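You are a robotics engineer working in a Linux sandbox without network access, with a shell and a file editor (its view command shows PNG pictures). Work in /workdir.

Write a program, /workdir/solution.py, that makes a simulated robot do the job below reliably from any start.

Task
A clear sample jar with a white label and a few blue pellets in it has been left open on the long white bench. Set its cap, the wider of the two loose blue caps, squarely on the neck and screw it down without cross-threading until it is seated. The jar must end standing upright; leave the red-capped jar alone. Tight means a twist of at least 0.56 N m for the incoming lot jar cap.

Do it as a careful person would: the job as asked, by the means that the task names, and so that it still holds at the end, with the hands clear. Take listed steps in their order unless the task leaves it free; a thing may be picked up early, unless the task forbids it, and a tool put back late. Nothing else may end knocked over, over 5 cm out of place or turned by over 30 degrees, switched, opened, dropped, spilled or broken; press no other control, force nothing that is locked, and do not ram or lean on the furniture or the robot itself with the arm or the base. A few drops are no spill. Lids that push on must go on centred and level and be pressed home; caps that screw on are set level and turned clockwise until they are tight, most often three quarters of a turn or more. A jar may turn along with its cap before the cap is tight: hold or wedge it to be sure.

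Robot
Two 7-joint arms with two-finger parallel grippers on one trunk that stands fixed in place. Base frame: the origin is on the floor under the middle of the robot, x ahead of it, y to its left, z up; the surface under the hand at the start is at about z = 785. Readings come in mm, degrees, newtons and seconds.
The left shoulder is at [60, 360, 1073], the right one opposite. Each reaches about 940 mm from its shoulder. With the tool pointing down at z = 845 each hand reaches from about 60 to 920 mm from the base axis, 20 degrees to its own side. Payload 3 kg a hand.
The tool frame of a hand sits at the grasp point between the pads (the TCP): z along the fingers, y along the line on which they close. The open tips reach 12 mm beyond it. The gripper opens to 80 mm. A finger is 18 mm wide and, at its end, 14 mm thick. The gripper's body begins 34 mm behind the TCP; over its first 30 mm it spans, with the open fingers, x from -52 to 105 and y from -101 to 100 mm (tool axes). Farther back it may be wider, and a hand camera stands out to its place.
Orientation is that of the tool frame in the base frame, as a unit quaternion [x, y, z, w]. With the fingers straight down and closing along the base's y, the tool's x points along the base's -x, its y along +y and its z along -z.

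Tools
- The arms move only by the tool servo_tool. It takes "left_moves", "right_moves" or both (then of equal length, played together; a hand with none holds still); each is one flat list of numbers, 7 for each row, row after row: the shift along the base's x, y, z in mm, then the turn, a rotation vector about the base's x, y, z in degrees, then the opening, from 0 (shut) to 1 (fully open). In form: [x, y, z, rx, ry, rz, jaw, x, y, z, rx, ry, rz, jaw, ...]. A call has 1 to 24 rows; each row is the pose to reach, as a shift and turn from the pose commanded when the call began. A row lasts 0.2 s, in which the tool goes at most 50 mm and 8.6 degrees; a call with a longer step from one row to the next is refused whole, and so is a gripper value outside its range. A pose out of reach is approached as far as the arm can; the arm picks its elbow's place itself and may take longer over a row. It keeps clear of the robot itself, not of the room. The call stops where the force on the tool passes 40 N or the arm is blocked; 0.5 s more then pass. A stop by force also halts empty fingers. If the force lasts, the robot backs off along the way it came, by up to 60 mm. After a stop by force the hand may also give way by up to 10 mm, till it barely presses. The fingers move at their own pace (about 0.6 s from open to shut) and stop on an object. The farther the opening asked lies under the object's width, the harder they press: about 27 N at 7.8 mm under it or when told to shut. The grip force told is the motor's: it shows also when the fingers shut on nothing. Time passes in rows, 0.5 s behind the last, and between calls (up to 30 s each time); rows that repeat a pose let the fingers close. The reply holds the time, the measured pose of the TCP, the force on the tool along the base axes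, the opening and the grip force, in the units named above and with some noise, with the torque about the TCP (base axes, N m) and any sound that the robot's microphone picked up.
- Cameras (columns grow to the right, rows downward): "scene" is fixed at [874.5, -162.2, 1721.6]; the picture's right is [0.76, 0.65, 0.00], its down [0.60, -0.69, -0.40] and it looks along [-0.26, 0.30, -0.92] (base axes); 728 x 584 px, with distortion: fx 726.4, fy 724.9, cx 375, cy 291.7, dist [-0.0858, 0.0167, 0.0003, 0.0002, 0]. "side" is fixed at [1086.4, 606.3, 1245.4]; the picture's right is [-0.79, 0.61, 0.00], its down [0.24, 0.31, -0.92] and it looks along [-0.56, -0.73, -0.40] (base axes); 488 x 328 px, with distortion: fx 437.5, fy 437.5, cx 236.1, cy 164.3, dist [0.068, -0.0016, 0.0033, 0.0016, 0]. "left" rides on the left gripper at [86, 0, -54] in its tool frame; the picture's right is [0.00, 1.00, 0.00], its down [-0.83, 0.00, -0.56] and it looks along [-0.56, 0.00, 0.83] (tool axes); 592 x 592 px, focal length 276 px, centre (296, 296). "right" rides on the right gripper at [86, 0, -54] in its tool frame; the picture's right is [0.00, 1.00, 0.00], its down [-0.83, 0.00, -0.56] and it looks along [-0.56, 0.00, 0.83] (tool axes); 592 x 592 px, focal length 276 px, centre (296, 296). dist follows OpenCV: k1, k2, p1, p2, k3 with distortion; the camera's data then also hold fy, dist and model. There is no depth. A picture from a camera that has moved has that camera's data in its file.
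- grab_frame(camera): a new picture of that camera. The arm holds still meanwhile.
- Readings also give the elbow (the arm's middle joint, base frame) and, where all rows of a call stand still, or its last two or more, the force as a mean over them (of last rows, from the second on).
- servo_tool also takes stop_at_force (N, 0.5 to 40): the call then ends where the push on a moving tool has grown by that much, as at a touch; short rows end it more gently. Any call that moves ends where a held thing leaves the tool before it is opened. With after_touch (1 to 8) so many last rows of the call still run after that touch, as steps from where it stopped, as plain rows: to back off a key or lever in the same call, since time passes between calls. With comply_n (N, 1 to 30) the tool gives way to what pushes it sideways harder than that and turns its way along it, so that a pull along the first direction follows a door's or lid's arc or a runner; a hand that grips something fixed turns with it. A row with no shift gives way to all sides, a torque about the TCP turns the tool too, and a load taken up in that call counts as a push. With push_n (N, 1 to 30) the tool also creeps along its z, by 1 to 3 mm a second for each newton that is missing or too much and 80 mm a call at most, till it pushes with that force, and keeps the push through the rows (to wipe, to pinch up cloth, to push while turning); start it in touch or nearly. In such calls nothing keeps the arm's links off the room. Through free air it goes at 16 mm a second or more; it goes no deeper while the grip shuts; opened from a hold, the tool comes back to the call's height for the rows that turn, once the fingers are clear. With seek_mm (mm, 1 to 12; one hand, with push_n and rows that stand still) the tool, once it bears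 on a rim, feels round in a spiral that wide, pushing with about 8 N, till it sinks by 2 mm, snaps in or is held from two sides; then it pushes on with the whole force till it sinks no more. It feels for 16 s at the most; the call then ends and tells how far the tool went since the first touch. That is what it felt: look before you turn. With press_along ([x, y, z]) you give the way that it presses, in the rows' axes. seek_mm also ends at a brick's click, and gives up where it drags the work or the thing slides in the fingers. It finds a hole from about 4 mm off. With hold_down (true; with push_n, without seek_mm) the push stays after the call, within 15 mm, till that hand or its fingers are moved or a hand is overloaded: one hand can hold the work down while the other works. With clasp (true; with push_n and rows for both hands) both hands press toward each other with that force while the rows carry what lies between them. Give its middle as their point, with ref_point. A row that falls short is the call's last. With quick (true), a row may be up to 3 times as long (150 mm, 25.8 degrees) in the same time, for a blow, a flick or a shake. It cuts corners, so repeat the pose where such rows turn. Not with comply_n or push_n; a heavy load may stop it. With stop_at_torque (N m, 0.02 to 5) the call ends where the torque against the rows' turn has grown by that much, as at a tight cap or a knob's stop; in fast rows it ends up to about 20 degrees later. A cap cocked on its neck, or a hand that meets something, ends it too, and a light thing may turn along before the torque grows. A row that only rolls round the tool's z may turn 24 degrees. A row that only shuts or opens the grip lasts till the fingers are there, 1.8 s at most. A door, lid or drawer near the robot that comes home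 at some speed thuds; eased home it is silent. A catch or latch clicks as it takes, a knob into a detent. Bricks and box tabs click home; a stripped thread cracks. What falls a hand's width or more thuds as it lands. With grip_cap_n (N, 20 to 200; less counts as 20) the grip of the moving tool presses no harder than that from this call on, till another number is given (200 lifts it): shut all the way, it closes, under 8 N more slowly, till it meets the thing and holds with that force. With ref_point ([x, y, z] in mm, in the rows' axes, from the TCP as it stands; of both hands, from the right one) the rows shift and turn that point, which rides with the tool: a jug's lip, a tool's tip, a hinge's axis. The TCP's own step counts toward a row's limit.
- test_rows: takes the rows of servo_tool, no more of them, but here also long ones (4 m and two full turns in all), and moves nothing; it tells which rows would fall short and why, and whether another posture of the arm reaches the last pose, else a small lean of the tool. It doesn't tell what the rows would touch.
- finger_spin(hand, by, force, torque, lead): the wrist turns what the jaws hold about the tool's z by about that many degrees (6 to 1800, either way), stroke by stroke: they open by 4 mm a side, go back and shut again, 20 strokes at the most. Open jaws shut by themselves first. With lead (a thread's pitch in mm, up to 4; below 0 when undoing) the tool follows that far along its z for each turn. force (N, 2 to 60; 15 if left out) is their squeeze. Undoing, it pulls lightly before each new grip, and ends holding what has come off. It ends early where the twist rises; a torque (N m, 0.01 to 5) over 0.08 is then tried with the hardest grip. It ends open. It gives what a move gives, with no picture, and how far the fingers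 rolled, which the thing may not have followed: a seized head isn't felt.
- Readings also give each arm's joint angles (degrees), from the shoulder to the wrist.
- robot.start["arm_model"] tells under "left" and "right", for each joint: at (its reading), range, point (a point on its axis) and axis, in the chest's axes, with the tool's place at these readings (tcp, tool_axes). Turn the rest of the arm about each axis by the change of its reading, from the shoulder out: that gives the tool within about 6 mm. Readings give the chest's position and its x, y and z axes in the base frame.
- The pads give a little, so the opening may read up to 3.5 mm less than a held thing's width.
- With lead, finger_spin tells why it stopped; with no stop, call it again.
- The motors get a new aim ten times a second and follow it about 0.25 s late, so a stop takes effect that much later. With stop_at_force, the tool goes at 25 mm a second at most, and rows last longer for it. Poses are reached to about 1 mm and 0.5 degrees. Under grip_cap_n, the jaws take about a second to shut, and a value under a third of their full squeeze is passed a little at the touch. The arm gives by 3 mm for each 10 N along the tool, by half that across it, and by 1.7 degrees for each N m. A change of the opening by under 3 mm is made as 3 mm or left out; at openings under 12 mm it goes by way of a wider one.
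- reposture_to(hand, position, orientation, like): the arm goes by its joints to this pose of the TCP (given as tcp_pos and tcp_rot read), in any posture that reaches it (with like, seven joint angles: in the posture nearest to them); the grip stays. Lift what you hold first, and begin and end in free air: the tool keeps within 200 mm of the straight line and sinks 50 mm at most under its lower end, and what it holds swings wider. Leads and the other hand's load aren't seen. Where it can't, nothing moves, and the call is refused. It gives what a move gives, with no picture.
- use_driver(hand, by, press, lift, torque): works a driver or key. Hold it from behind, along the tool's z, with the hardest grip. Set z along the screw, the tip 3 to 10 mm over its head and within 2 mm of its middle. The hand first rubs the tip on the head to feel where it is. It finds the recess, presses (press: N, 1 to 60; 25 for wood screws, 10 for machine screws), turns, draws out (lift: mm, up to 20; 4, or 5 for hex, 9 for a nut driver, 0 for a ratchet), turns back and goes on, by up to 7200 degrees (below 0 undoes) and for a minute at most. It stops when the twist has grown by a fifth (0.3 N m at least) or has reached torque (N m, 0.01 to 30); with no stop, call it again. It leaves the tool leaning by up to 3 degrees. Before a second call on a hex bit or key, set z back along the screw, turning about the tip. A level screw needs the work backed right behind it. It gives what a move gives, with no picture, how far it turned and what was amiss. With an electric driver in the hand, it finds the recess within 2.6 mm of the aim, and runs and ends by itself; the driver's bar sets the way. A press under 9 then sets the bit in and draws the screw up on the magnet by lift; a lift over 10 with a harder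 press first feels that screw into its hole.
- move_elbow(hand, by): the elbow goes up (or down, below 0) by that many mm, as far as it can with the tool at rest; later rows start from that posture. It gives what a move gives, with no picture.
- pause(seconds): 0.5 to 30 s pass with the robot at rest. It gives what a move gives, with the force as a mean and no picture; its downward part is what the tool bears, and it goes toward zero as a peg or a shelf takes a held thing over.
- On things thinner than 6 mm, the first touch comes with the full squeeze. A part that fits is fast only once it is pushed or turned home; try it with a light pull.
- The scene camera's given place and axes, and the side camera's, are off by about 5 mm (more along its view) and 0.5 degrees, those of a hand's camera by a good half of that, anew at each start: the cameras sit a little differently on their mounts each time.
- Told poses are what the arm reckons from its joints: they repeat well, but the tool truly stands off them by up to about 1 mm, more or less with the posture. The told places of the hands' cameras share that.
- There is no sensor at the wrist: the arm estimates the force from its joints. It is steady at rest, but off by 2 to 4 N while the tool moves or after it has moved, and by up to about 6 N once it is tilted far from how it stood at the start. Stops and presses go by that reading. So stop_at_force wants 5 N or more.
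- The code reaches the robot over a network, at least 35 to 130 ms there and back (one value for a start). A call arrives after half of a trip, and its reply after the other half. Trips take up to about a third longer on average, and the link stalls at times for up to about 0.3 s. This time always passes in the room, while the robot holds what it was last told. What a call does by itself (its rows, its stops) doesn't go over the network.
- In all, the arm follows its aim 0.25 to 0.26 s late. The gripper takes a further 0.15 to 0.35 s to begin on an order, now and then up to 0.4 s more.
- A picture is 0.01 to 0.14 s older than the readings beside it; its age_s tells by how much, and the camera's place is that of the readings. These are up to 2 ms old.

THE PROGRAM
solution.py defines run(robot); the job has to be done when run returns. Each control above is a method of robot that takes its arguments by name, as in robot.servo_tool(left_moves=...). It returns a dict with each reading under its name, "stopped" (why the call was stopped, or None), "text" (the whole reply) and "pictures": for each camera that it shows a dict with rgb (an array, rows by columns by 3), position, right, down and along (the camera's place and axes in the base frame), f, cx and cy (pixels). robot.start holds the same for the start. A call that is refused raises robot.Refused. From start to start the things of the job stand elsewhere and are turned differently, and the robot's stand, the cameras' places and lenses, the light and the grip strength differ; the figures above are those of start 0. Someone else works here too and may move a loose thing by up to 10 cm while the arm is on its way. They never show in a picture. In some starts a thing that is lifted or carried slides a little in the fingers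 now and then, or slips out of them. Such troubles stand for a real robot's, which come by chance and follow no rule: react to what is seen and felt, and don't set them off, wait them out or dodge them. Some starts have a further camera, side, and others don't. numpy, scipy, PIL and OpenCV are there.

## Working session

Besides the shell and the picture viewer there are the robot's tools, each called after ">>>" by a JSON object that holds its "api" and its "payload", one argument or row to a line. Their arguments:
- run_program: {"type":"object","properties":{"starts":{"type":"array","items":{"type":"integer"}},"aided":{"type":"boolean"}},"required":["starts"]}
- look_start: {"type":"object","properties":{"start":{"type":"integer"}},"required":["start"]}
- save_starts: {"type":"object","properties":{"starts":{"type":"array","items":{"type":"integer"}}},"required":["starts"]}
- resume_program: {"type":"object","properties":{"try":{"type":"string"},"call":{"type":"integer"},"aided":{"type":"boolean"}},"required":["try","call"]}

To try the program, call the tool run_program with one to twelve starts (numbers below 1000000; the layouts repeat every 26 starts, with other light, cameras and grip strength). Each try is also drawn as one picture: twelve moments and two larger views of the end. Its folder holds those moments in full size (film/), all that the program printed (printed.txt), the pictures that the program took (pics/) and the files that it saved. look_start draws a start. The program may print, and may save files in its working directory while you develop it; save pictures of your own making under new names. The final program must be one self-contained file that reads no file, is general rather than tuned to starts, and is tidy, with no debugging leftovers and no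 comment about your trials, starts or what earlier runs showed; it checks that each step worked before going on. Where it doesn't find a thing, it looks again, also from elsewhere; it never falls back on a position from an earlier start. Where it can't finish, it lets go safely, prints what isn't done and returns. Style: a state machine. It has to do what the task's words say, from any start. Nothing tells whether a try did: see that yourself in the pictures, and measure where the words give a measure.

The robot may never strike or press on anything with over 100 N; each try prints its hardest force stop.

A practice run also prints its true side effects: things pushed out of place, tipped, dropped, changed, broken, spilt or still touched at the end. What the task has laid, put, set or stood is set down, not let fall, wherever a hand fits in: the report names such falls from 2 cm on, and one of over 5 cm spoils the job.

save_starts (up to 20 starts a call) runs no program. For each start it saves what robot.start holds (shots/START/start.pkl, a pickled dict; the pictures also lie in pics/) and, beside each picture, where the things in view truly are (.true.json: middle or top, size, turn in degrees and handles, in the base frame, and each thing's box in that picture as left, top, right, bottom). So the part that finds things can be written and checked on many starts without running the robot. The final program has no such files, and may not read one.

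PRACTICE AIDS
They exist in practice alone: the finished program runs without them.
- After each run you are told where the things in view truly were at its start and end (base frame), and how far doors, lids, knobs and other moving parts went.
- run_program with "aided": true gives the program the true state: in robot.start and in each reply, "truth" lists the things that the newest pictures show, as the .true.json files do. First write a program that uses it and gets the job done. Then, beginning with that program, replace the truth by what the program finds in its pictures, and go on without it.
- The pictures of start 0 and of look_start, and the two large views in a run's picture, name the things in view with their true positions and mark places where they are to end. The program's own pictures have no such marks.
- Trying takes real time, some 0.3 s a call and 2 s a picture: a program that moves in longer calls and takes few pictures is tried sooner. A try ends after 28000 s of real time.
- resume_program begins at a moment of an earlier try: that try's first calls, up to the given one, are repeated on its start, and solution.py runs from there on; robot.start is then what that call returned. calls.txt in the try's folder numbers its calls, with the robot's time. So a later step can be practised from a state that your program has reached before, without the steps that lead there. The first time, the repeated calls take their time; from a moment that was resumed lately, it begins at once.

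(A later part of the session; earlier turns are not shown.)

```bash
            self.right.lower_to_touch(on_rim[2] - 12)
            if self.right.place[2] < on_rim[2] - 6:
                self.capped = True
                return State.RUN_DOWN
            self.right.move(at(self.right.place, on_rim[2] + 3), yaw, 0)
        raise Setback('the cap does not drop over the neck')

    def run_down(self):
        """Turn the cap clockwise under a light push, which also keeps the jar from turning."""
        self.right.send([np.zeros(6)] * 3, push_n=12)
        for _ in range(2):
            turns = np.linspace(0, -RUN_DOWN_TURN / 2, 15)[1:]
            self.right.send([np.r_[np.zeros(5), turn] for turn in turns], push_n=15)
        self.jar = self.right.place[:2]
        self.right.release()
        self.right.move(at(self.jar, TRAVEL + 20))
        return State.TIGHTEN

    def tighten(self):
        """Hold the jar with the left hand and turn the cap stroke by stroke till it is tight."""
        self.right.move(self.stroke_place(back=130), STROKE_YAWS[0], STROKE_LEAN)
        self.take_jar()
        for _ in range(8):
            self.right.move(self.stroke_place(back=30), STROKE_YAWS[0], STROKE_LEAN)
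            self.right.move(self.stroke_place(), STROKE_YAWS[0], STROKE_LEAN, stop_at_force=12)
            self.tight = self.stroke()
            if self.tight:
                break
        else:
            raise Setback('the cap does not get tight')
        self.withdraw_right()
        return State.RETURN_JAR

    def return_jar(self):
        """Stand the jar where it was taken from."""
        target = self.jar if self.home is None else self.home
        if not self.left.holding and distance(self.jar, target) > 8:
            self.take_jar()
        if self.left.holding:
            self.carry_jar(target)
        return State.INSPECT

    def inspect(self):
        """See that the jar stands upright with its cap seated."""
        level = cap_level(self.left.look(), self.jar)
        if level is None or level > SEAT + 5:
            raise Setback('the cap does not look seated')
        print('Done: the cap is tight and the jar stands upright in its place.')
        return State.DONE

    def recover(self):
        """Set down what is held and draw both hands back, then look anew."""
        self.let_go()
        return State.SURVEY

    # Looking

    def survey_views(self):
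        for lookout in (None, *LOOKOUTS):
            if lookout:
                for hand, (place, yaw, lean) in zip((self.left, self.right), lookout):
                    hand.move(np.array(place, float), yaw, lean)
            yield View(self.robot.grab_frame(camera='scene')['pictures']['scene'])
            yield self.right.look()
            yield self.left.look()

    def find_jar(self, view, near=None):
        return (find_capped_jar if self.capped else find_open_jar)(view, near)

    def sight_jar(self, tolerance):
        """See with the left camera that the jar is about where it is expected, and correct its place."""
        seen = self.find_jar(self.left.look(), self.jar)
        if seen is None or distance(seen, self.jar) > tolerance:
            raise Setback('the jar is not where it was')
        if not self.jar_felt or distance(seen, self.jar) > 7:
            self.jar, self.jar_felt = seen, False

    def sight_cap(self, tolerance):
        """See with the right camera that the cap is about where it is expected, and correct its place."""
        seen = find_cap(self.right.look(), self.cap)
        if seen is None or distance(seen, self.cap) > tolerance:
            raise Setback('the cap is not where it was')
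        self.cap = seen

    # Choosing

    def choose_work_place(self):
        """The first work place where the bench is bare, there and where the cap will lie."""
        views = [View(self.robot.start['pictures']['scene']), self.left.start_view, self.right.start_view]

        def bare_share(work):
            points = np.vstack([at(place, BENCH) + grid(50, 10, LEVEL) for place in (work, work + PARKING_OFFSETS[0])])
            bare = np.any([view.shows_bare_bench(points) for view in views], axis=0)
            ours = [min(distance(point, self.jar), distance(point, self.cap)) < 2 * RADIUS for point in points]
            return min(np.mean(bare | ours), 0.95)

        return max(WORK_PLACES, key=bare_share)

    def choose_cap_grip(self):
        """The most upright attitude that reaches the cap and keeps clear of the jar."""
        place = at(self.cap, BENCH + CAP_HEIGHT)
        for lean, middle in ((0, 40), (12, 40), (22, 30), (-38, 200)):
            gaps = {yaw: clearance(place, yaw, lean, self.jar) for yaw in range(middle - 100, middle + 101, 10)}
            ranked = sorted(gaps, key=lambda yaw: abs(yaw - middle) / 5 - min(gaps[yaw], 25))
            for yaw in ranked[:3]:
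                if gaps[yaw] > 8 and yaw <= 240 and self.right.reaches(place, yaw, lean):
                    return yaw, lean
        raise Setback('the cap is out of reach')

    def choose_holder_yaw(self, jar):
        for yaw in HOLDER_YAWS:
            if self.left.reaches(holder_place(jar, yaw), yaw, HOLDER_LEAN):
                return yaw
        raise Setback('the jar is out of reach')

    # Handling the jar

    def watch_jar(self):
        """Take the left hand to where it sees the jar and is out of the right hand's way; gives its yaw."""
        yaw = self.choose_holder_yaw(self.jar)
        place = holder_place(self.jar, yaw, back=175) + 45 * UP
        if np.linalg.norm(self.left.place - place) > 20 or abs(self.left.yaw - yaw) > 5:
            self.left.move(place, yaw, HOLDER_LEAN)
        return yaw

    def take_jar(self):
        yaw = self.watch_jar()
        self.left.move(holder_place(self.jar, yaw, back=70), yaw, HOLDER_LEAN)
        self.sight_jar(tolerance=10)
        self.left.move(holder_place(self.jar, yaw, back=45), yaw, HOLDER_LEAN, step=15)
        self.left.move(holder_place(self.jar, yaw), yaw, HOLDER_LEAN, step=12)
        self.left.grip()

    def carry_jar(self, target):
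        """Carry the held jar just above the bench, stand it at the target and see that it stands there."""
        yaw = self.choose_holder_yaw(target)
        place = holder_place(target, yaw)
        if distance(self.jar, target) > 1:
            self.left.move(self.left.place + 7 * UP, step=4)
            self.left.move(place + 7 * UP, yaw, HOLDER_LEAN, step=20)
        self.jar, self.jar_felt = target, False
        self.put_jar_down()
        self.watch_jar()
        self.sight_jar(tolerance=10)

    def put_jar_down(self):
        if self.left.holding:
            self.left.lower_to_touch(holder_place(self.jar, self.left.yaw)[2] - 1.5)
        self.left.release()
        self.left.move(self.left.place - 70 * self.left.rotation.apply(UP), step=20)

    # Handling the cap

    def lower_round_cap(self, height, yaw, lean):
        """Bring the open right fingers round the cap, looking at cap and jar on the way down."""
        self.right.move(at(self.cap, TRAVEL), yaw, lean)
        self.sight_cap(tolerance=30)
        self.sight_jar(tolerance=10)
        self.right.move(at(self.cap, height + 40), yaw, lean, step=30)
        self.sight_cap(tolerance=8)
        self.right.move(at(self.cap, height), yaw, lean, stop_at_force=12)

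    def feel_axis(self):
        """Grip a round thing from two crossed directions; its axis is where the two mid-planes meet."""
        start = self.right.place
        normals, offsets = [], []
        for yaw in CROSSED_YAWS:
            if self.right.holding:
                self.right.release()
                self.right.move(start, yaw, 0)
            self.right.grip()
            normals.append(self.right.rotation.apply([0, 1, 0])[:2])
            offsets.append(normals[-1] @ self.right.place[:2])
        return np.linalg.solve(normals, offsets)

    def put_cap_down(self, height):
        if self.right.place[2] > height + 25:
            self.right.move(at(self.right.place, height + 20), step=20)
        self.right.lower_to_touch(height - 1.5)
        self.right.release()
        self.right.move(at(self.right.place, TRAVEL))

    def stroke_place(self, back=0.0):
        return at(self.jar, SEAT + 9) - (4 + back) * pointing(STROKE_YAWS[0], STROKE_LEAN)

    def twist_signs(self):
        """Three measures of the twist on the cap: each arm's estimate and how far the holding arm gives."""
        return np.array([self.right.twist, -self.left.twist, -self.left.measured_yaw / GIVE])

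    def stroke(self):
        """One clockwise stroke about the jar's axis; tells whether the cap is tight."""
        unloaded = self.twist_signs()
        self.right.grip()
        twists, tight = [0.0], False
        while self.right.yaw > STROKE_YAWS[1] and not tight and len(twists) < 20:
            turn = np.r_[np.zeros(5), -6.0 if twists[-1] < TIGHT else -3.5]
            pivot = at(self.jar, SEAT + 9) - self.right.place
            self.right.send([turn, turn], ref_point=[float(value) for value in pivot])
            if not self.left.holding:
                raise Setback('the left hand lost its hold')
            twists.append(np.mean(self.twist_signs() - unloaded))
            slipping = len(twists) > 6 and np.mean(twists[-3:]) < np.mean(twists[-6:-3]) + 0.08
            tight = np.mean(twists[-2:]) > TWIST_AIM or (slipping and np.mean(twists[-4:]) > 1.2 * TIGHT)
        self.right.release()
        return tight

    # Letting go

    def withdraw_right(self):
        """Draw the open right hand back along its fingers, then up and to its own side."""
        if self.right.place[2] < TRAVEL - 10:
            back = -self.right.rotation.apply(UP) if self.right.lean > 30 else UP
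            self.right.move(self.right.place + back * (TRAVEL + 20 - self.right.place[2]) / back[2], step=25)
        self.right.move(at(SHOULDERS['right'] + [560, 60], TRAVEL + 70), 55, 0)

    def let_go(self):
        """Set down whatever the hands hold, and leave them open and clear."""
        if self.right.holding and not self.capped and self.right.place[2] > BENCH + CAP_HEIGHT + 4:
            if self.right.place[2] > RIM and self.cap_offset is not None:
                self.right.move(at(self.right.place, max(self.right.place[2], RIM + 30)), step=15)
                self.right.move(at(self.parking, self.right.place[2]), step=25)
            self.put_cap_down(BENCH + CAP_HEIGHT + abs(self.right.lean) / 10)
        self.right.release()
        self.withdraw_right()
        if self.left.place[2] < RIM + 20:
            self.put_jar_down()
            self.left.move(at(self.left.place, TRAVEL + 20))

    def give_up(self):
        try:
            self.let_go()
        except (Setback, self.robot.Refused) as trouble:
            print(f'The hands could not be drawn clear: {trouble}')
        if self.tight:
            print('Not done: the cap was tightened, but the jar was not seen upright and seated in its place.')
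        else:
            print(f'Not done: the cap is {"on the jar but not tight" if self.capped else "not on the jar"}.')


def run(robot):
    Job(robot).run()
E
cat > dev/wrap.py <<'E'


# ---- development wrapper ----
import pickle, sys, time
_run = run
def run(robot):
    np.set_printoptions(precision=1, suppress=True, linewidth=250)
    f = open('log.txt', 'w'); T = {}; S = {'n': 0, 'state': ''}
    JAR = 'incoming lot jar'; CAP = JAR + ' cap'
    def log(*a): print(*a, file=f, flush=True)
    def tr(n): return '%s y%.0f t%.0f' % (np.array(T[n]['centre']).astype(int), T[n]['yaw'], T[n]['tilt']) if n in T else '?'
    def take(r):
        for t in r.get('truth') or []: T[t['name']] = t
    take(robot.start)
    class Proxy:
        start = robot.start; Refused = robot.Refused
        def test_rows(s, **k): return robot.test_rows(**k)
        def grab_frame(s, camera):
            r = robot.grab_frame(camera=camera); take(r); S['n'] += 1
            names = [t['name'] for t in r.get('truth') or []]
            pickle.dump(dict(pic=r['pictures'][camera], truth=dict(T), now={k: v for k, v in job.left.readings.items() if k not in ('pictures', 'arm_model', 'truth')},
                             mount=(job.left if camera == 'left' else job.right).mount_error, jar=job.jar, cap=job.cap), open('v%02d_%s_%s.pkl' % (S['n'], S['state'], camera), 'wb'))
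            log('  pic%02d %s' % (S['n'], camera), 'JAR', tr(JAR) if JAR in names else '-', 'CAP', tr(CAP) if CAP in names else '-')
            return r
        def servo_tool(s, **k):
            r = robot.servo_tool(**k); h = 'left' if 'left_moves' in k else 'right'
            extra = [l for l in r['text'].split('\n') if 'sound' in l or 'heard' in l]
            log('    t%.1f %s n%d' % (r['t'], h[0], len(k[h + '_moves']) // 7), np.array(r[h + '_tcp_pos']), 'F', np.array(r[h + '_wrist_force']), 'gap', r[h + '_finger_gap'], r[h + '_finger_force'],
                [x for x in k if 'moves' not in x], (r['stopped'] or '')[:80], *extra)
            return r
    job = Job(Proxy())
    for st in State:
        name = st.name.lower()
        if hasattr(job, name):
            def w(fn=getattr(job, name), name=name):
                S['state'] = name; log('==', name)
                try: return fn()
                except Exception as e: log('!!', repr(e)); raise
            setattr(job, name, w)
    g = globals()
    for name in ('find_cap', 'find_open_jar', 'find_capped_jar', 'cap_level', 'cap_in_hand'):
        def w(*a, fn=g[name], name=name):
            r = fn(*a); log('   >', name, r); return r
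        g[name] = w
    for name in ('twist_signs', 'feel_axis', 'choose_cap_grip', 'choose_work_place'):
        def w(fn=getattr(job, name), name=name):
            r = fn(); log('   >', name, np.round(np.array(r) * 100) if name == 'twist_signs' else r, '%.1f' % job.right.yaw); return r
        setattr(job, name, w)
    if 'HOOK' in g: HOOK(job, log)
    job.run()
E
cat > dev/t7.py <<'E'
import sys,time; sys.path.insert(0,'/workdir/dev')
from t5 import items
from main import *
from collections import defaultdict
np.set_printoptions(precision=1,suppress=True,linewidth=200)
R=defaultdict(lambda:Counter()); t=time.time(); n=0
for tag,i,p,j,c in items():
    v=View(p); n+=1
    for kind,f,tr,near in(('cap',find_cap,c,None),('jar',find_open_jar,j,None),('capN',find_cap,c,c+[5,-4]),('jarN',find_open_jar,j,j+[9,9]),('capped',find_capped_jar,np.array([0,0]),None)):
        r=f(v,near); k='none' if r is None else 'ok' if distance(r,tr)<24 else 'FALSE'
        R[tag,kind][k]+=1
        if k=='FALSE' and kind!='capped': print(tag,i,kind,r-c)
for k in sorted(R): print(k,dict(R[k]))
print((time.time()-t)/n)
E
python dev/t7.py
```

```text
scene0 4 capN [-10.1 123.1]
scene0 20 capN [ 45.3  85.5]
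left0 26 jar [ 166.4  606.4]
scene0 30 capN [ -6.3 130.5]
left0 32 jarN [  87.3  254.8]
('caphigh', 'cap') {'ok': 12}
('caphigh', 'capN') {'ok': 12}
('caphigh', 'capped') {'none': 12}
('caphigh', 'jar') {'none': 7, 'ok': 5}
('caphigh', 'jarN') {'none': 4, 'ok': 8}
('caplow', 'cap') {'ok': 11, 'none': 1}
('caplow', 'capN') {'ok': 12}
('caplow', 'capped') {'none': 12}
('caplow', 'jar') {'none': 12}
('caplow', 'jarN') {'none': 9, 'ok': 3}
('jarhigh', 'cap') {'ok': 12}
('jarhigh', 'capN') {'ok': 12}
('jarhigh', 'capped') {'none': 11, 'FALSE': 1}
('jarhigh', 'jar') {'ok': 12}
('jarhigh', 'jarN') {'ok': 12}
('jarpre', 'cap') {'ok': 12}
('jarpre', 'capN') {'ok': 12}
('jarpre', 'capped') {'none': 12}
('jarpre', 'jar') {'none': 6, 'ok': 6}
('jarpre', 'jarN') {'ok': 12}
('left0', 'cap') {'ok': 40}
('left0', 'capN') {'ok': 40}
('left0', 'capped') {'none': 40}
('left0', 'jar') {'none': 13, 'ok': 26, 'FALSE': 1}
('left0', 'jarN') {'ok': 34, 'none': 5, 'FALSE': 1}
('right0', 'cap') {'ok': 40}
('right0', 'capN') {'ok': 40}
('right0', 'capped') {'FALSE': 22, 'none': 18}
('right0', 'jar') {'ok': 17, 'none': 23}
('right0', 'jarN') {'ok': 24, 'none': 16}
('scene0', 'cap') {'ok': 40}
('scene0', 'capN') {'ok': 37, 'FALSE': 3}
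('scene0', 'capped') {'FALSE': 40}
('scene0', 'jar') {'ok': 40}
('scene0', 'jarN') {'ok': 40}
('witness', 'cap') {'ok': 12}
('witness', 'capN') {'ok': 12}
('witness', 'capped') {'none': 12}
('witness', 'jar') {'none': 2, 'ok': 10}
('witness', 'jarN') {'ok': 12}
('witness2', 'cap') {'ok': 12}
('witness2', 'capN') {'ok': 12}
('witness2', 'capped') {'none': 12}
('witness2', 'jar') {'none': 5, 'ok': 7}
('witness2', 'jarN') {'ok': 12}
0.1936090812087059
```

```bash
cd /workdir; cat dev/main.py dev/wrap.py > solution.py
```

```text
(no output)
```

>>> {"api": "run_program", "payload": {
  "starts": [0,4],
  "aided": true
}}

```text
start 0: the program ran to its end; ended at 605 s after 473 calls; force stops 0; side effects: lot jar was pushed out of place; picture: runs/014_start0/film.png
truly, at the start (base frame, mm): incoming lot jar middle [877.0, 130.0, 827.0], turned -132.0 degrees; incoming lot jar cap middle [780.0, -100.0, 792.0], turned -90.0 degrees; retain jar cap middle [895.0, -435.0, 856.0], turned -90.0 degrees; gloss meter button middle [980.0, -120.0, 859.0], slid to -0.0 (shut 0.0, open 4.0); retain jar middle [895.0, -435.0, 822.0], turned -90.0 degrees; gloss meter middle [980.0, -120.0, 820.0], turned -90.0 degrees
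truly, at the end (base frame, mm): incoming lot jar middle [720.0, 6.0, 827.0], turned -140.0 degrees; incoming lot jar cap middle [721.0, -201.0, 792.0], turned -78.0 degrees; retain jar cap middle [895.0, -435.0, 856.0], turned -90.0 degrees; gauge top drawer middle [807.0, -30.0, 666.0], slid to 0.0 (shut 0.0, open 410.0); retain jar middle [895.0, -435.0, 822.0], turned -90.0 degrees; test block middle [1025.0, 140.0, 791.0], turned 78.0 degrees; test block middle [1025.0, 200.0, 791.0], turned 60.0 degrees; test block middle [1025.0, 80.0, 791.0], turned 96.0 degrees; moulded cap middle [930.0, -500.0, 794.0], turned -90.0 degrees; colour meter power switch middle [1005.0, -233.0, 829.0], turned to -0.0 degrees (shut 0.0, open 24.0); gloss meter button middle [980.0, -120.0, 859.0], slid to -0.0 (shut 0.0, open 4.0); gloss meter middle [980.0, -120.0, 820.0], turned -90.0 degrees; test bar middle [950.0, 506.0, 831.0], turned -90.0 degrees; sample cup middle [1070.0, -10.0, 821.0], turned -90.0 degrees
truly, parts that move: gloss meter button slides from 0 (shut) to 4 (open) mm: -0 at the start, -0 to -0 on the way, -0 at the end; hardness tester power switch turns from 0 (shut) to 24 (open) degrees: -0 at the start, -0 to -0 on the way, -0 at the end; hardness tester knob slides from 0 (shut) to 28 (open) mm: -0 at the start, -0 to -0 on the way, -0 at the end; gauge top drawer slides from 0 (shut) to 410 (open) mm: 0 at the start, 0 to 0 on the way, 0 at the end; colour meter power switch turns from 0 (shut) to 24 (open) degrees: -0 at the start, -0 to -0 on the way, -0 at the end; colour meter start button slides from 0 (shut) to 4 (open) mm: -0 at the start, -0 to -0 on the way, -0 at the end; colour meter calibrate button slides from 0 (shut) to 4 (open) mm: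 -0 at the start, -0 to -0 on the way, -0 at the end
SET_CAP: the cap has slid in the fingers
SET_CAP: the cap has slid in the fingers
SET_CAP: the cap has slid in the fingers
SET_CAP: the cap has slid in the fingers
SET_CAP: the cap has slid in the fingers
SET_CAP: the cap has slid in the fingers
SET_CAP: the cap has slid in the fingers
SET_CAP: the cap has slid in the fingers
SET_CAP: the right hand lost its hold
PARK_CAP: the right hand lost its hold
SET_CAP: the cap has slid in the fingers
Not done: the cap is not on the jar.

start 4: the program ran to its end; ended at 670 s after 505 calls; force stops 0; side effects: none; picture: runs/014_start4/film.png
truly, at the start (base frame, mm): incoming lot jar middle [824.0, 27.0, 827.0], turned 55.0 degrees
truly, at the end (base frame, mm): incoming lot jar middle [722.0, 11.0, 827.0], turned 56.0 degrees; incoming lot jar cap middle [720.0, -200.0, 792.0], turned -93.0 degrees; gauge top drawer middle [857.0, -30.0, 666.0], slid to 0.0 (shut 0.0, open 410.0); retain jar cap middle [945.0, -435.0, 856.0], turned -90.0 degrees; retain jar middle [945.0, -435.0, 822.0], turned -90.0 degrees; test block middle [1075.0, 140.0, 791.0], turned 78.0 degrees; test block middle [1075.0, 200.0, 791.0], turned 60.0 degrees; test block middle [1075.0, 80.0, 791.0], turned 96.0 degrees
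truly, parts that move: gauge top drawer slides from 0 (shut) to 410 (open) mm: 0 at the start, 0 to 0 on the way, 0 at the end; gloss meter button slides from 0 (shut) to 4 (open) mm: -0 at the start, -0 to -0 on the way, -0 at the end; hardness tester knob slides from 0 (shut) to 28 (open) mm: -0 at the start, -0 to -0 on the way, -0 at the end; colour meter power switch turns from 0 (shut) to 24 (open) degrees: -0 at the start, -0 to -0 on the way, -0 at the end; colour meter start button slides from 0 (shut) to 4 (open) mm: -0 at the start, -0 to -0 on the way, -0 at the end; colour meter calibrate button slides from 0 (shut) to 4 (open) mm: -0 at the start, -0 to -0 on the way, -0 at the end
SET_CAP: the cap has slid in the fingers
SET_CAP: the cap has slid in the fingers
SET_CAP: the cap has slid in the fingers
SET_CAP: the cap has slid in the fingers
SET_CAP: the cap has slid in the fingers
SET_CAP: the cap has slid in the fingers
SET_CAP: the cap has slid in the fingers
SET_CAP: the cap has slid in the fingers
SET_CAP: the cap has slid in the fingers
SET_CAP: the cap has slid in the fingers
SET_CAP: the cap has slid in the fingers
Not done: the cap is not on the jar.
```

```bash
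cd /workdir; cut -c1-170 runs/014_start4/log.txt | head -92; for s in 0 4; do grep -B1 -E "cap_in_hand" runs/014_start$s/log.txt | grep -v '^--' | paste - - | sed 's/JAR.*CAP//' | cut -c1-120; done
```

```text
== survey
  pic01 scene JAR [824  27 827] y55 t0 CAP -
   > find_open_jar [820.2  24.1]
   > find_cap [ 826.3 -103.4]
   > choose_work_place [720.   0.] 0.0
    t4.8 l n17 [775.6 192.7 926.3] F [-1.7  3.7 -3.4] gap 80.0 0.0 [] 
  pic02 left JAR [824  27 827] y55 t0 CAP [ 830 -100  792] y-90 t0
   > find_open_jar [823.5  31. ]
== park_cap
   > choose_cap_grip (40, 12) 0.0
    t8.4 r n10 [ 826.9 -102.9  925.4] F [ 1.4 -1.   0.1] gap 80.0 0.1 [] 
  pic03 right JAR [824  27 827] y55 t0 CAP [ 830 -100  792] y-90 t0
   > find_cap [829.3 -99.8]
  pic04 left JAR [824  27 827] y55 t0 CAP [ 830 -100  792] y-90 t0
   > find_open_jar [823.4  31.9]
    t10.3 r n3 [ 828.9 -100.1  841.3] F [ 0.1 -0.6 -0.3] gap 80.0 0.1 [] 
  pic05 right JAR [824  27 827] y55 t0 CAP [ 830 -100  792] y-90 t0
   > find_cap [830.1 -99.2]
    t12.9 r n1 [830.3 -99.6 800.8] F [ 0.4 -2.7  1.1] gap 80.0 0.1 ['stop_at_force'] 
    t14.8 r n2 [829.9 -99.9 800.7] F [0.3 0.  0.1] gap 54.5 36.6 [] 
    t15.6 r n1 [829.7 -98.7 812.6] F [ 1.7 -1.1  0.2] gap 54.5 36.6 [] 
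    t17.5 r n6 [ 720.4 -200.2  813.5] F [ 0.9 -0.9 -0.4] gap 54.5 36.9 [] 
    t19.5 r n7 [ 720.7 -199.8  801. ] F [-0.8  0.6  3.8] gap 54.5 36.6 ['stop_at_force'] 
    t20.7 r n1 [ 720.6 -199.8  799.7] F [ 1.  -0.6  1.6] gap 79.4 0.0 [] 
    t21.9 r n3 [ 720.4 -200.1  925.1] F [ 0.  -0.3 -0.3] gap 79.4 0.0 [] 
== fetch_jar
  pic06 left JAR [824  27 827] y55 t0 CAP [ 720 -200  792] y-90 t0
   > find_open_jar [823.8  28.7]
    t23.5 l n3 [804.7  99.  855. ] F [-1.3  5.4 -3.3] gap 80.0 0.0 [] 
  pic07 left JAR [824  27 827] y55 t0 CAP [ 720 -200  792] y-90 t0
   > find_open_jar [823.5  27.9]
    t24.9 l n2 [811.8  74.6 847.5] F [-2.4  5.3 -2.8] gap 80.0 0.0 [] 
    t26.3 l n4 [821.5  32.5 836.5] F [-1.4  4.9 -3.9] gap 80.0 0.0 [] 
    t28.2 l n2 [821.4  32.4 836.5] F [-1.3  4.8 -3.9] gap 54.3 36.5 [] 
    t29.4 l n2 [821.5  32.2 843.5] F [-2.7  2.8 -4.3] gap 54.1 36.3 [] 
    t31.2 l n6 [719.1   5.3 842.9] F [-0.6  3.  -2.5] gap 54.1 36.8 [] 
    t32.8 l n5 [719.3   4.9 836. ] F [-1.2  3.5 -0.4] gap 54.1 36.8 ['stop_at_force'] 
    t34.0 l n1 [719.1   5.  835. ] F [-0.9  2.5 -2.5] gap 80.0 0.1 [] 
    t35.8 l n4 [701.6  70.2 853.3] F [-1.   2.6 -3.9] gap 80.0 0.1 [] 
    t37.1 l n3 [674.7 167.6 926. ] F [-0.2  2.9 -3.1] gap 80.0 0.0 [] 
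  pic08 left JAR [721  -1 827] y55 t0 CAP [ 720 -200  792] y-90 t0
   > find_open_jar [720.8   1.6]
== centre_jar
    t39.8 r n5 [721.3   0.3 926. ] F [ 1.2 -0.2 -0.1] gap 79.4 0.1 [] 
  pic09 left JAR [721  -1 827] y55 t0 CAP [ 720 -200  792] y-90 t0
   > find_open_jar [721.2   1.4]
    t41.0 r n1 [721.1   2.  889.3] F [-1.6  0.  -0.8] gap 79.4 0.0 [] 
    t44.2 r n2 [720.2   1.9 845. ] F [ 1.  -0.3  0.1] gap 79.4 0.1 ['stop_at_force'] 
    t46.2 r n2 [720.3   1.9 845.1] F [0.7 0.1 0.1] gap 55.5 37.1 [] 
    t47.4 r n1 [720.3   1.9 845.1] F [0.6 0.1 0.1] gap 80.0 0.1 [] 
    t50.4 r n12 [721.    1.8 844.6] F [0.4 0.4 0.1] gap 80.0 0.0 [] 
    t52.4 r n2 [720.8   1.4 844.5] F [ 1.5 -0.1  0.7] gap 55.5 35.8 [] 
   > feel_axis [720.2   1.8] 145.0
    t53.6 r n1 [720.9   1.8 844.6] F [ 1.6 -0.6  1.3] gap 80.0 0.1 [] 
    t54.6 r n2 [719.6   2.1 925. ] F [ 1.2 -0.4 -0.8] gap 80.0 0.1 [] 
== pick_cap
    t57.6 r n12 [ 720.4 -200.8  924.9] F [0.  1.  0.6] gap 80.0 0.0 [] 
  pic10 right JAR [721   3 827] y55 t0 CAP [ 720 -200  792] y-90 t0
   > find_cap [ 719.8 -199.8]
  pic11 left JAR [721   3 827] y55 t0 CAP [ 720 -200  792] y-90 t0
   > find_open_jar [720.7   5.1]
    t59.4 r n3 [ 719.9 -199.1  840.2] F [ 1.  -0.7  0.2] gap 80.0 0.0 [] 
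  pic12 right JAR [721   3 827] y55 t0 CAP [ 720 -200  792] y-90 t0
   > find_cap [ 720.  -199.4]
    t61.9 r n1 [ 719.8 -200.   799.7] F [ 1.6 -0.8  0.6] gap 80.0 0.1 ['stop_at_force'] 
    t63.9 r n2 [ 719.9 -199.9  799.9] F [-0.3 -0.4  0.6] gap 55.1 37.0 [] 
    t65.1 r n1 [ 719.9 -199.9  799.9] F [-0.3 -0.4  0.6] gap 80.0 0.0 [] 
    t68.2 r n12 [ 720.  -200.1  799.4] F [0.6 0.4 0.3] gap 80.0 0.1 [] 
    t69.9 r n2 [ 719.9 -199.9  799.4] F [ 0.8 -0.4  1.1] gap 54.7 36.9 [] 
   > feel_axis [ 719.9 -199.9] 145.0
  pic13 right JAR [721   3 827] y55 t0 CAP [ 720 -200  793] y-90 t0
   > cap_in_hand [-0.5  1.4]
== set_cap
    t71.8 r n5 [ 719.6 -199.8  898.5] F [1.1 0.1 0.4] gap 54.7 37.0 [] 
    t74.2 r n9 [720.8   1.8 899.3] F [ 0.  -1.7  0.7] gap 54.7 37.0 [] 
  pic14 left JAR [721   3 827] y55 t0 CAP [720   2 892] y-90 t0
   > find_open_jar [720.9   5.5]
    t75.5 r n2 [719.6   1.7 886.2] F [-0.2 -1.7 -0.6] gap 54.7 37.2 [] 
    t76.3 r n1 [719.6   1.8 886.6] F [ 0.  -1.5 -0.3] gap 54.7 37.0 [] 
    t77.1 r n1 [720.7   1.8 886.3] F [ 0.8 -0.8  0.2] gap 54.7 36.4 [] 
    t78.0 r n1 [720.7   1.8 886.5] F [ 0.8 -0.8  0.2] gap 54.7 36.7 [] 
    t78.8 r n1 [719.7   1.5 886.8] F [ 2.1 -0.7 -0.2] gap 54.7 36.6 [] 
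  pic15 right JAR [721   3 827] y55 t0 CAP [720   2 880] y-90 t0
   > cap_in_hand [ 4.7 -7.1]
!! Setback('the cap has slid in the fingers')
== recover
    t79.7 r n1 [719.6   1.7 899.3] F [1.1 0.1 0.5] gap 54.7 37.1 [] 
    t82.2 r n9 [ 720.  -198.9  899.8] F [ 0.8 -0.7 -0.4] gap 54.7 36.3 [] 
    t83.6 r n4 [ 720.5 -199.4  820.1] F [-0.1 -1.3  0.9] gap 54.7 37.1 [] 
    t86.4 r n11 [ 720.5 -199.8  799.1] F [-0.1 -1.3  1.1] gap 54.7 37.0 ['stop_at_force'] 
    t87.7 r n1 [ 720.5 -199.9  797.9] F [-0.6 -0.4  0.6] gap 79.8 0.1 [] 
    t89.1 r n4 [ 719.7 -200.2  924.8] F [1.6 1.2 0.3] gap 79.8 0.1 [] 
  pic13 right  [ 718 -199  793] y-89 t0	   > cap_in_hand [ 3.  -4.8]
  pic15 right  [718   6 881] y-89 t1	   > cap_in_hand [ 0.8 -7.5]
  pic23 right  [ 717 -196  793] y-83 t0	   > cap_in_hand [-1.8 -0.7]
  pic25 right  [722   8 878] y-83 t0	   > cap_in_hand [ 4.2 -9.2]
  pic33 right  [ 720 -201  793] y-83 t0	   > cap_in_hand [-2.  -1.2]
  pic35 right  [723  10 881] y-83 t0	   > cap_in_hand [ 4.5 -9. ]
  pic43 right  [ 721 -199  793] y-83 t0	   > cap_in_hand [-1.5 -1.1]
  pic45 right  [723  13 881] y-83 t0	   > cap_in_hand [ 4.7 -8.9]
  pic55 right  [ 721 -200  793] y-83 t0	   > cap_in_hand [-0.6 -1.5]
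  pic57 right  [720   4 881] y-83 t0	   > cap_in_hand [ 5.3 -8.5]
  pic65 right  [ 722 -201  793] y-83 t0	   > cap_in_hand [-1.2 -0.8]
  pic67 right  [721   7 881] y-83 t0	   > cap_in_hand [ 5.1 -8.7]
  pic75 right  [ 721 -201  793] y-83 t0	   > cap_in_hand [ 0.  -0.6]
  pic77 right  [719  11 879] y-84 t0	   > cap_in_hand [ 3.3 -4.1]
  pic85 right  [ 720 -201  793] y-83 t0	   > cap_in_hand [-2.3 -0.5]
  pic87 right  [721  13 880] y-83 t0	   > cap_in_hand [ 4.4 -8.4]
  pic97 right  [ 719 -200  793] y-83 t0	   > cap_in_hand [-1.1 -2. ]
  pic110 right  [ 722 -175  793] y-78 t0	   > cap_in_hand [-1.1 -0.5]
  pic112 right  [720   6 881] y-78 t1	   > cap_in_hand [ 5.7 -8.7]
  pic13 right  [ 720 -200  793] y-90 t0	   > cap_in_hand [-0.5  1.4]
  pic15 right  [720   2 880] y-90 t0	   > cap_in_hand [ 4.7 -7.1]
  pic23 right  [ 720 -199  793] y-90 t0	   > cap_in_hand [-0.3  2.4]
  pic25 right  [721   5 881] y-90 t1	   > cap_in_hand [ 4.2 -5.7]
  pic33 right  [ 721 -199  793] y-90 t0	   > cap_in_hand [0.  2.4]
  pic35 right  [721   8 880] y-91 t1	   > cap_in_hand [ 4.7 -5.9]
  pic43 right  [ 721 -199  793] y-91 t0	   > cap_in_hand [-0.6  3.3]
  pic45 right  [721  10 881] y-91 t0	   > cap_in_hand [ 4.7 -6. ]
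  pic53 right  [ 720 -198  793] y-92 t0	   > cap_in_hand [-0.6  1.4]
  pic55 right  [722  12 882] y-92 t1	   > cap_in_hand [ 3.  -5.6]
  pic63 right  [ 721 -200  793] y-92 t0	   > cap_in_hand [-0.3  2.6]
  pic65 right  [722  14 881] y-91 t0	   > cap_in_hand [ 4.7 -6. ]
  pic75 right  [ 720 -200  793] y-91 t0	   > cap_in_hand [-0.2  2.3]
  pic77 right  [722   0 880] y-91 t0	   > cap_in_hand [ 5.4 -7.4]
  pic85 right  [ 721 -200  793] y-92 t0	   > cap_in_hand [0.  1.2]
  pic87 right  [722   4 881] y-91 t0	   > cap_in_hand [ 3.6 -5.9]
  pic95 right  [ 720 -199  793] y-92 t0	   > cap_in_hand [-0.2  1.5]
  pic97 right  [723   7 882] y-92 t0	   > cap_in_hand [ 5.  -7.2]
  pic105 right  [ 721 -199  793] y-93 t0	   > cap_in_hand [0.  2.1]
  pic107 right  [722   9 880] y-93 t0	   > cap_in_hand [ 5.3 -6.8]
  pic115 right  [ 713 -209  793] y-93 t0	   > cap_in_hand [-2.3  3.5]
  pic117 right  [722  12 880] y-93 t0	   > cap_in_hand [ 0.  -0.2]
```

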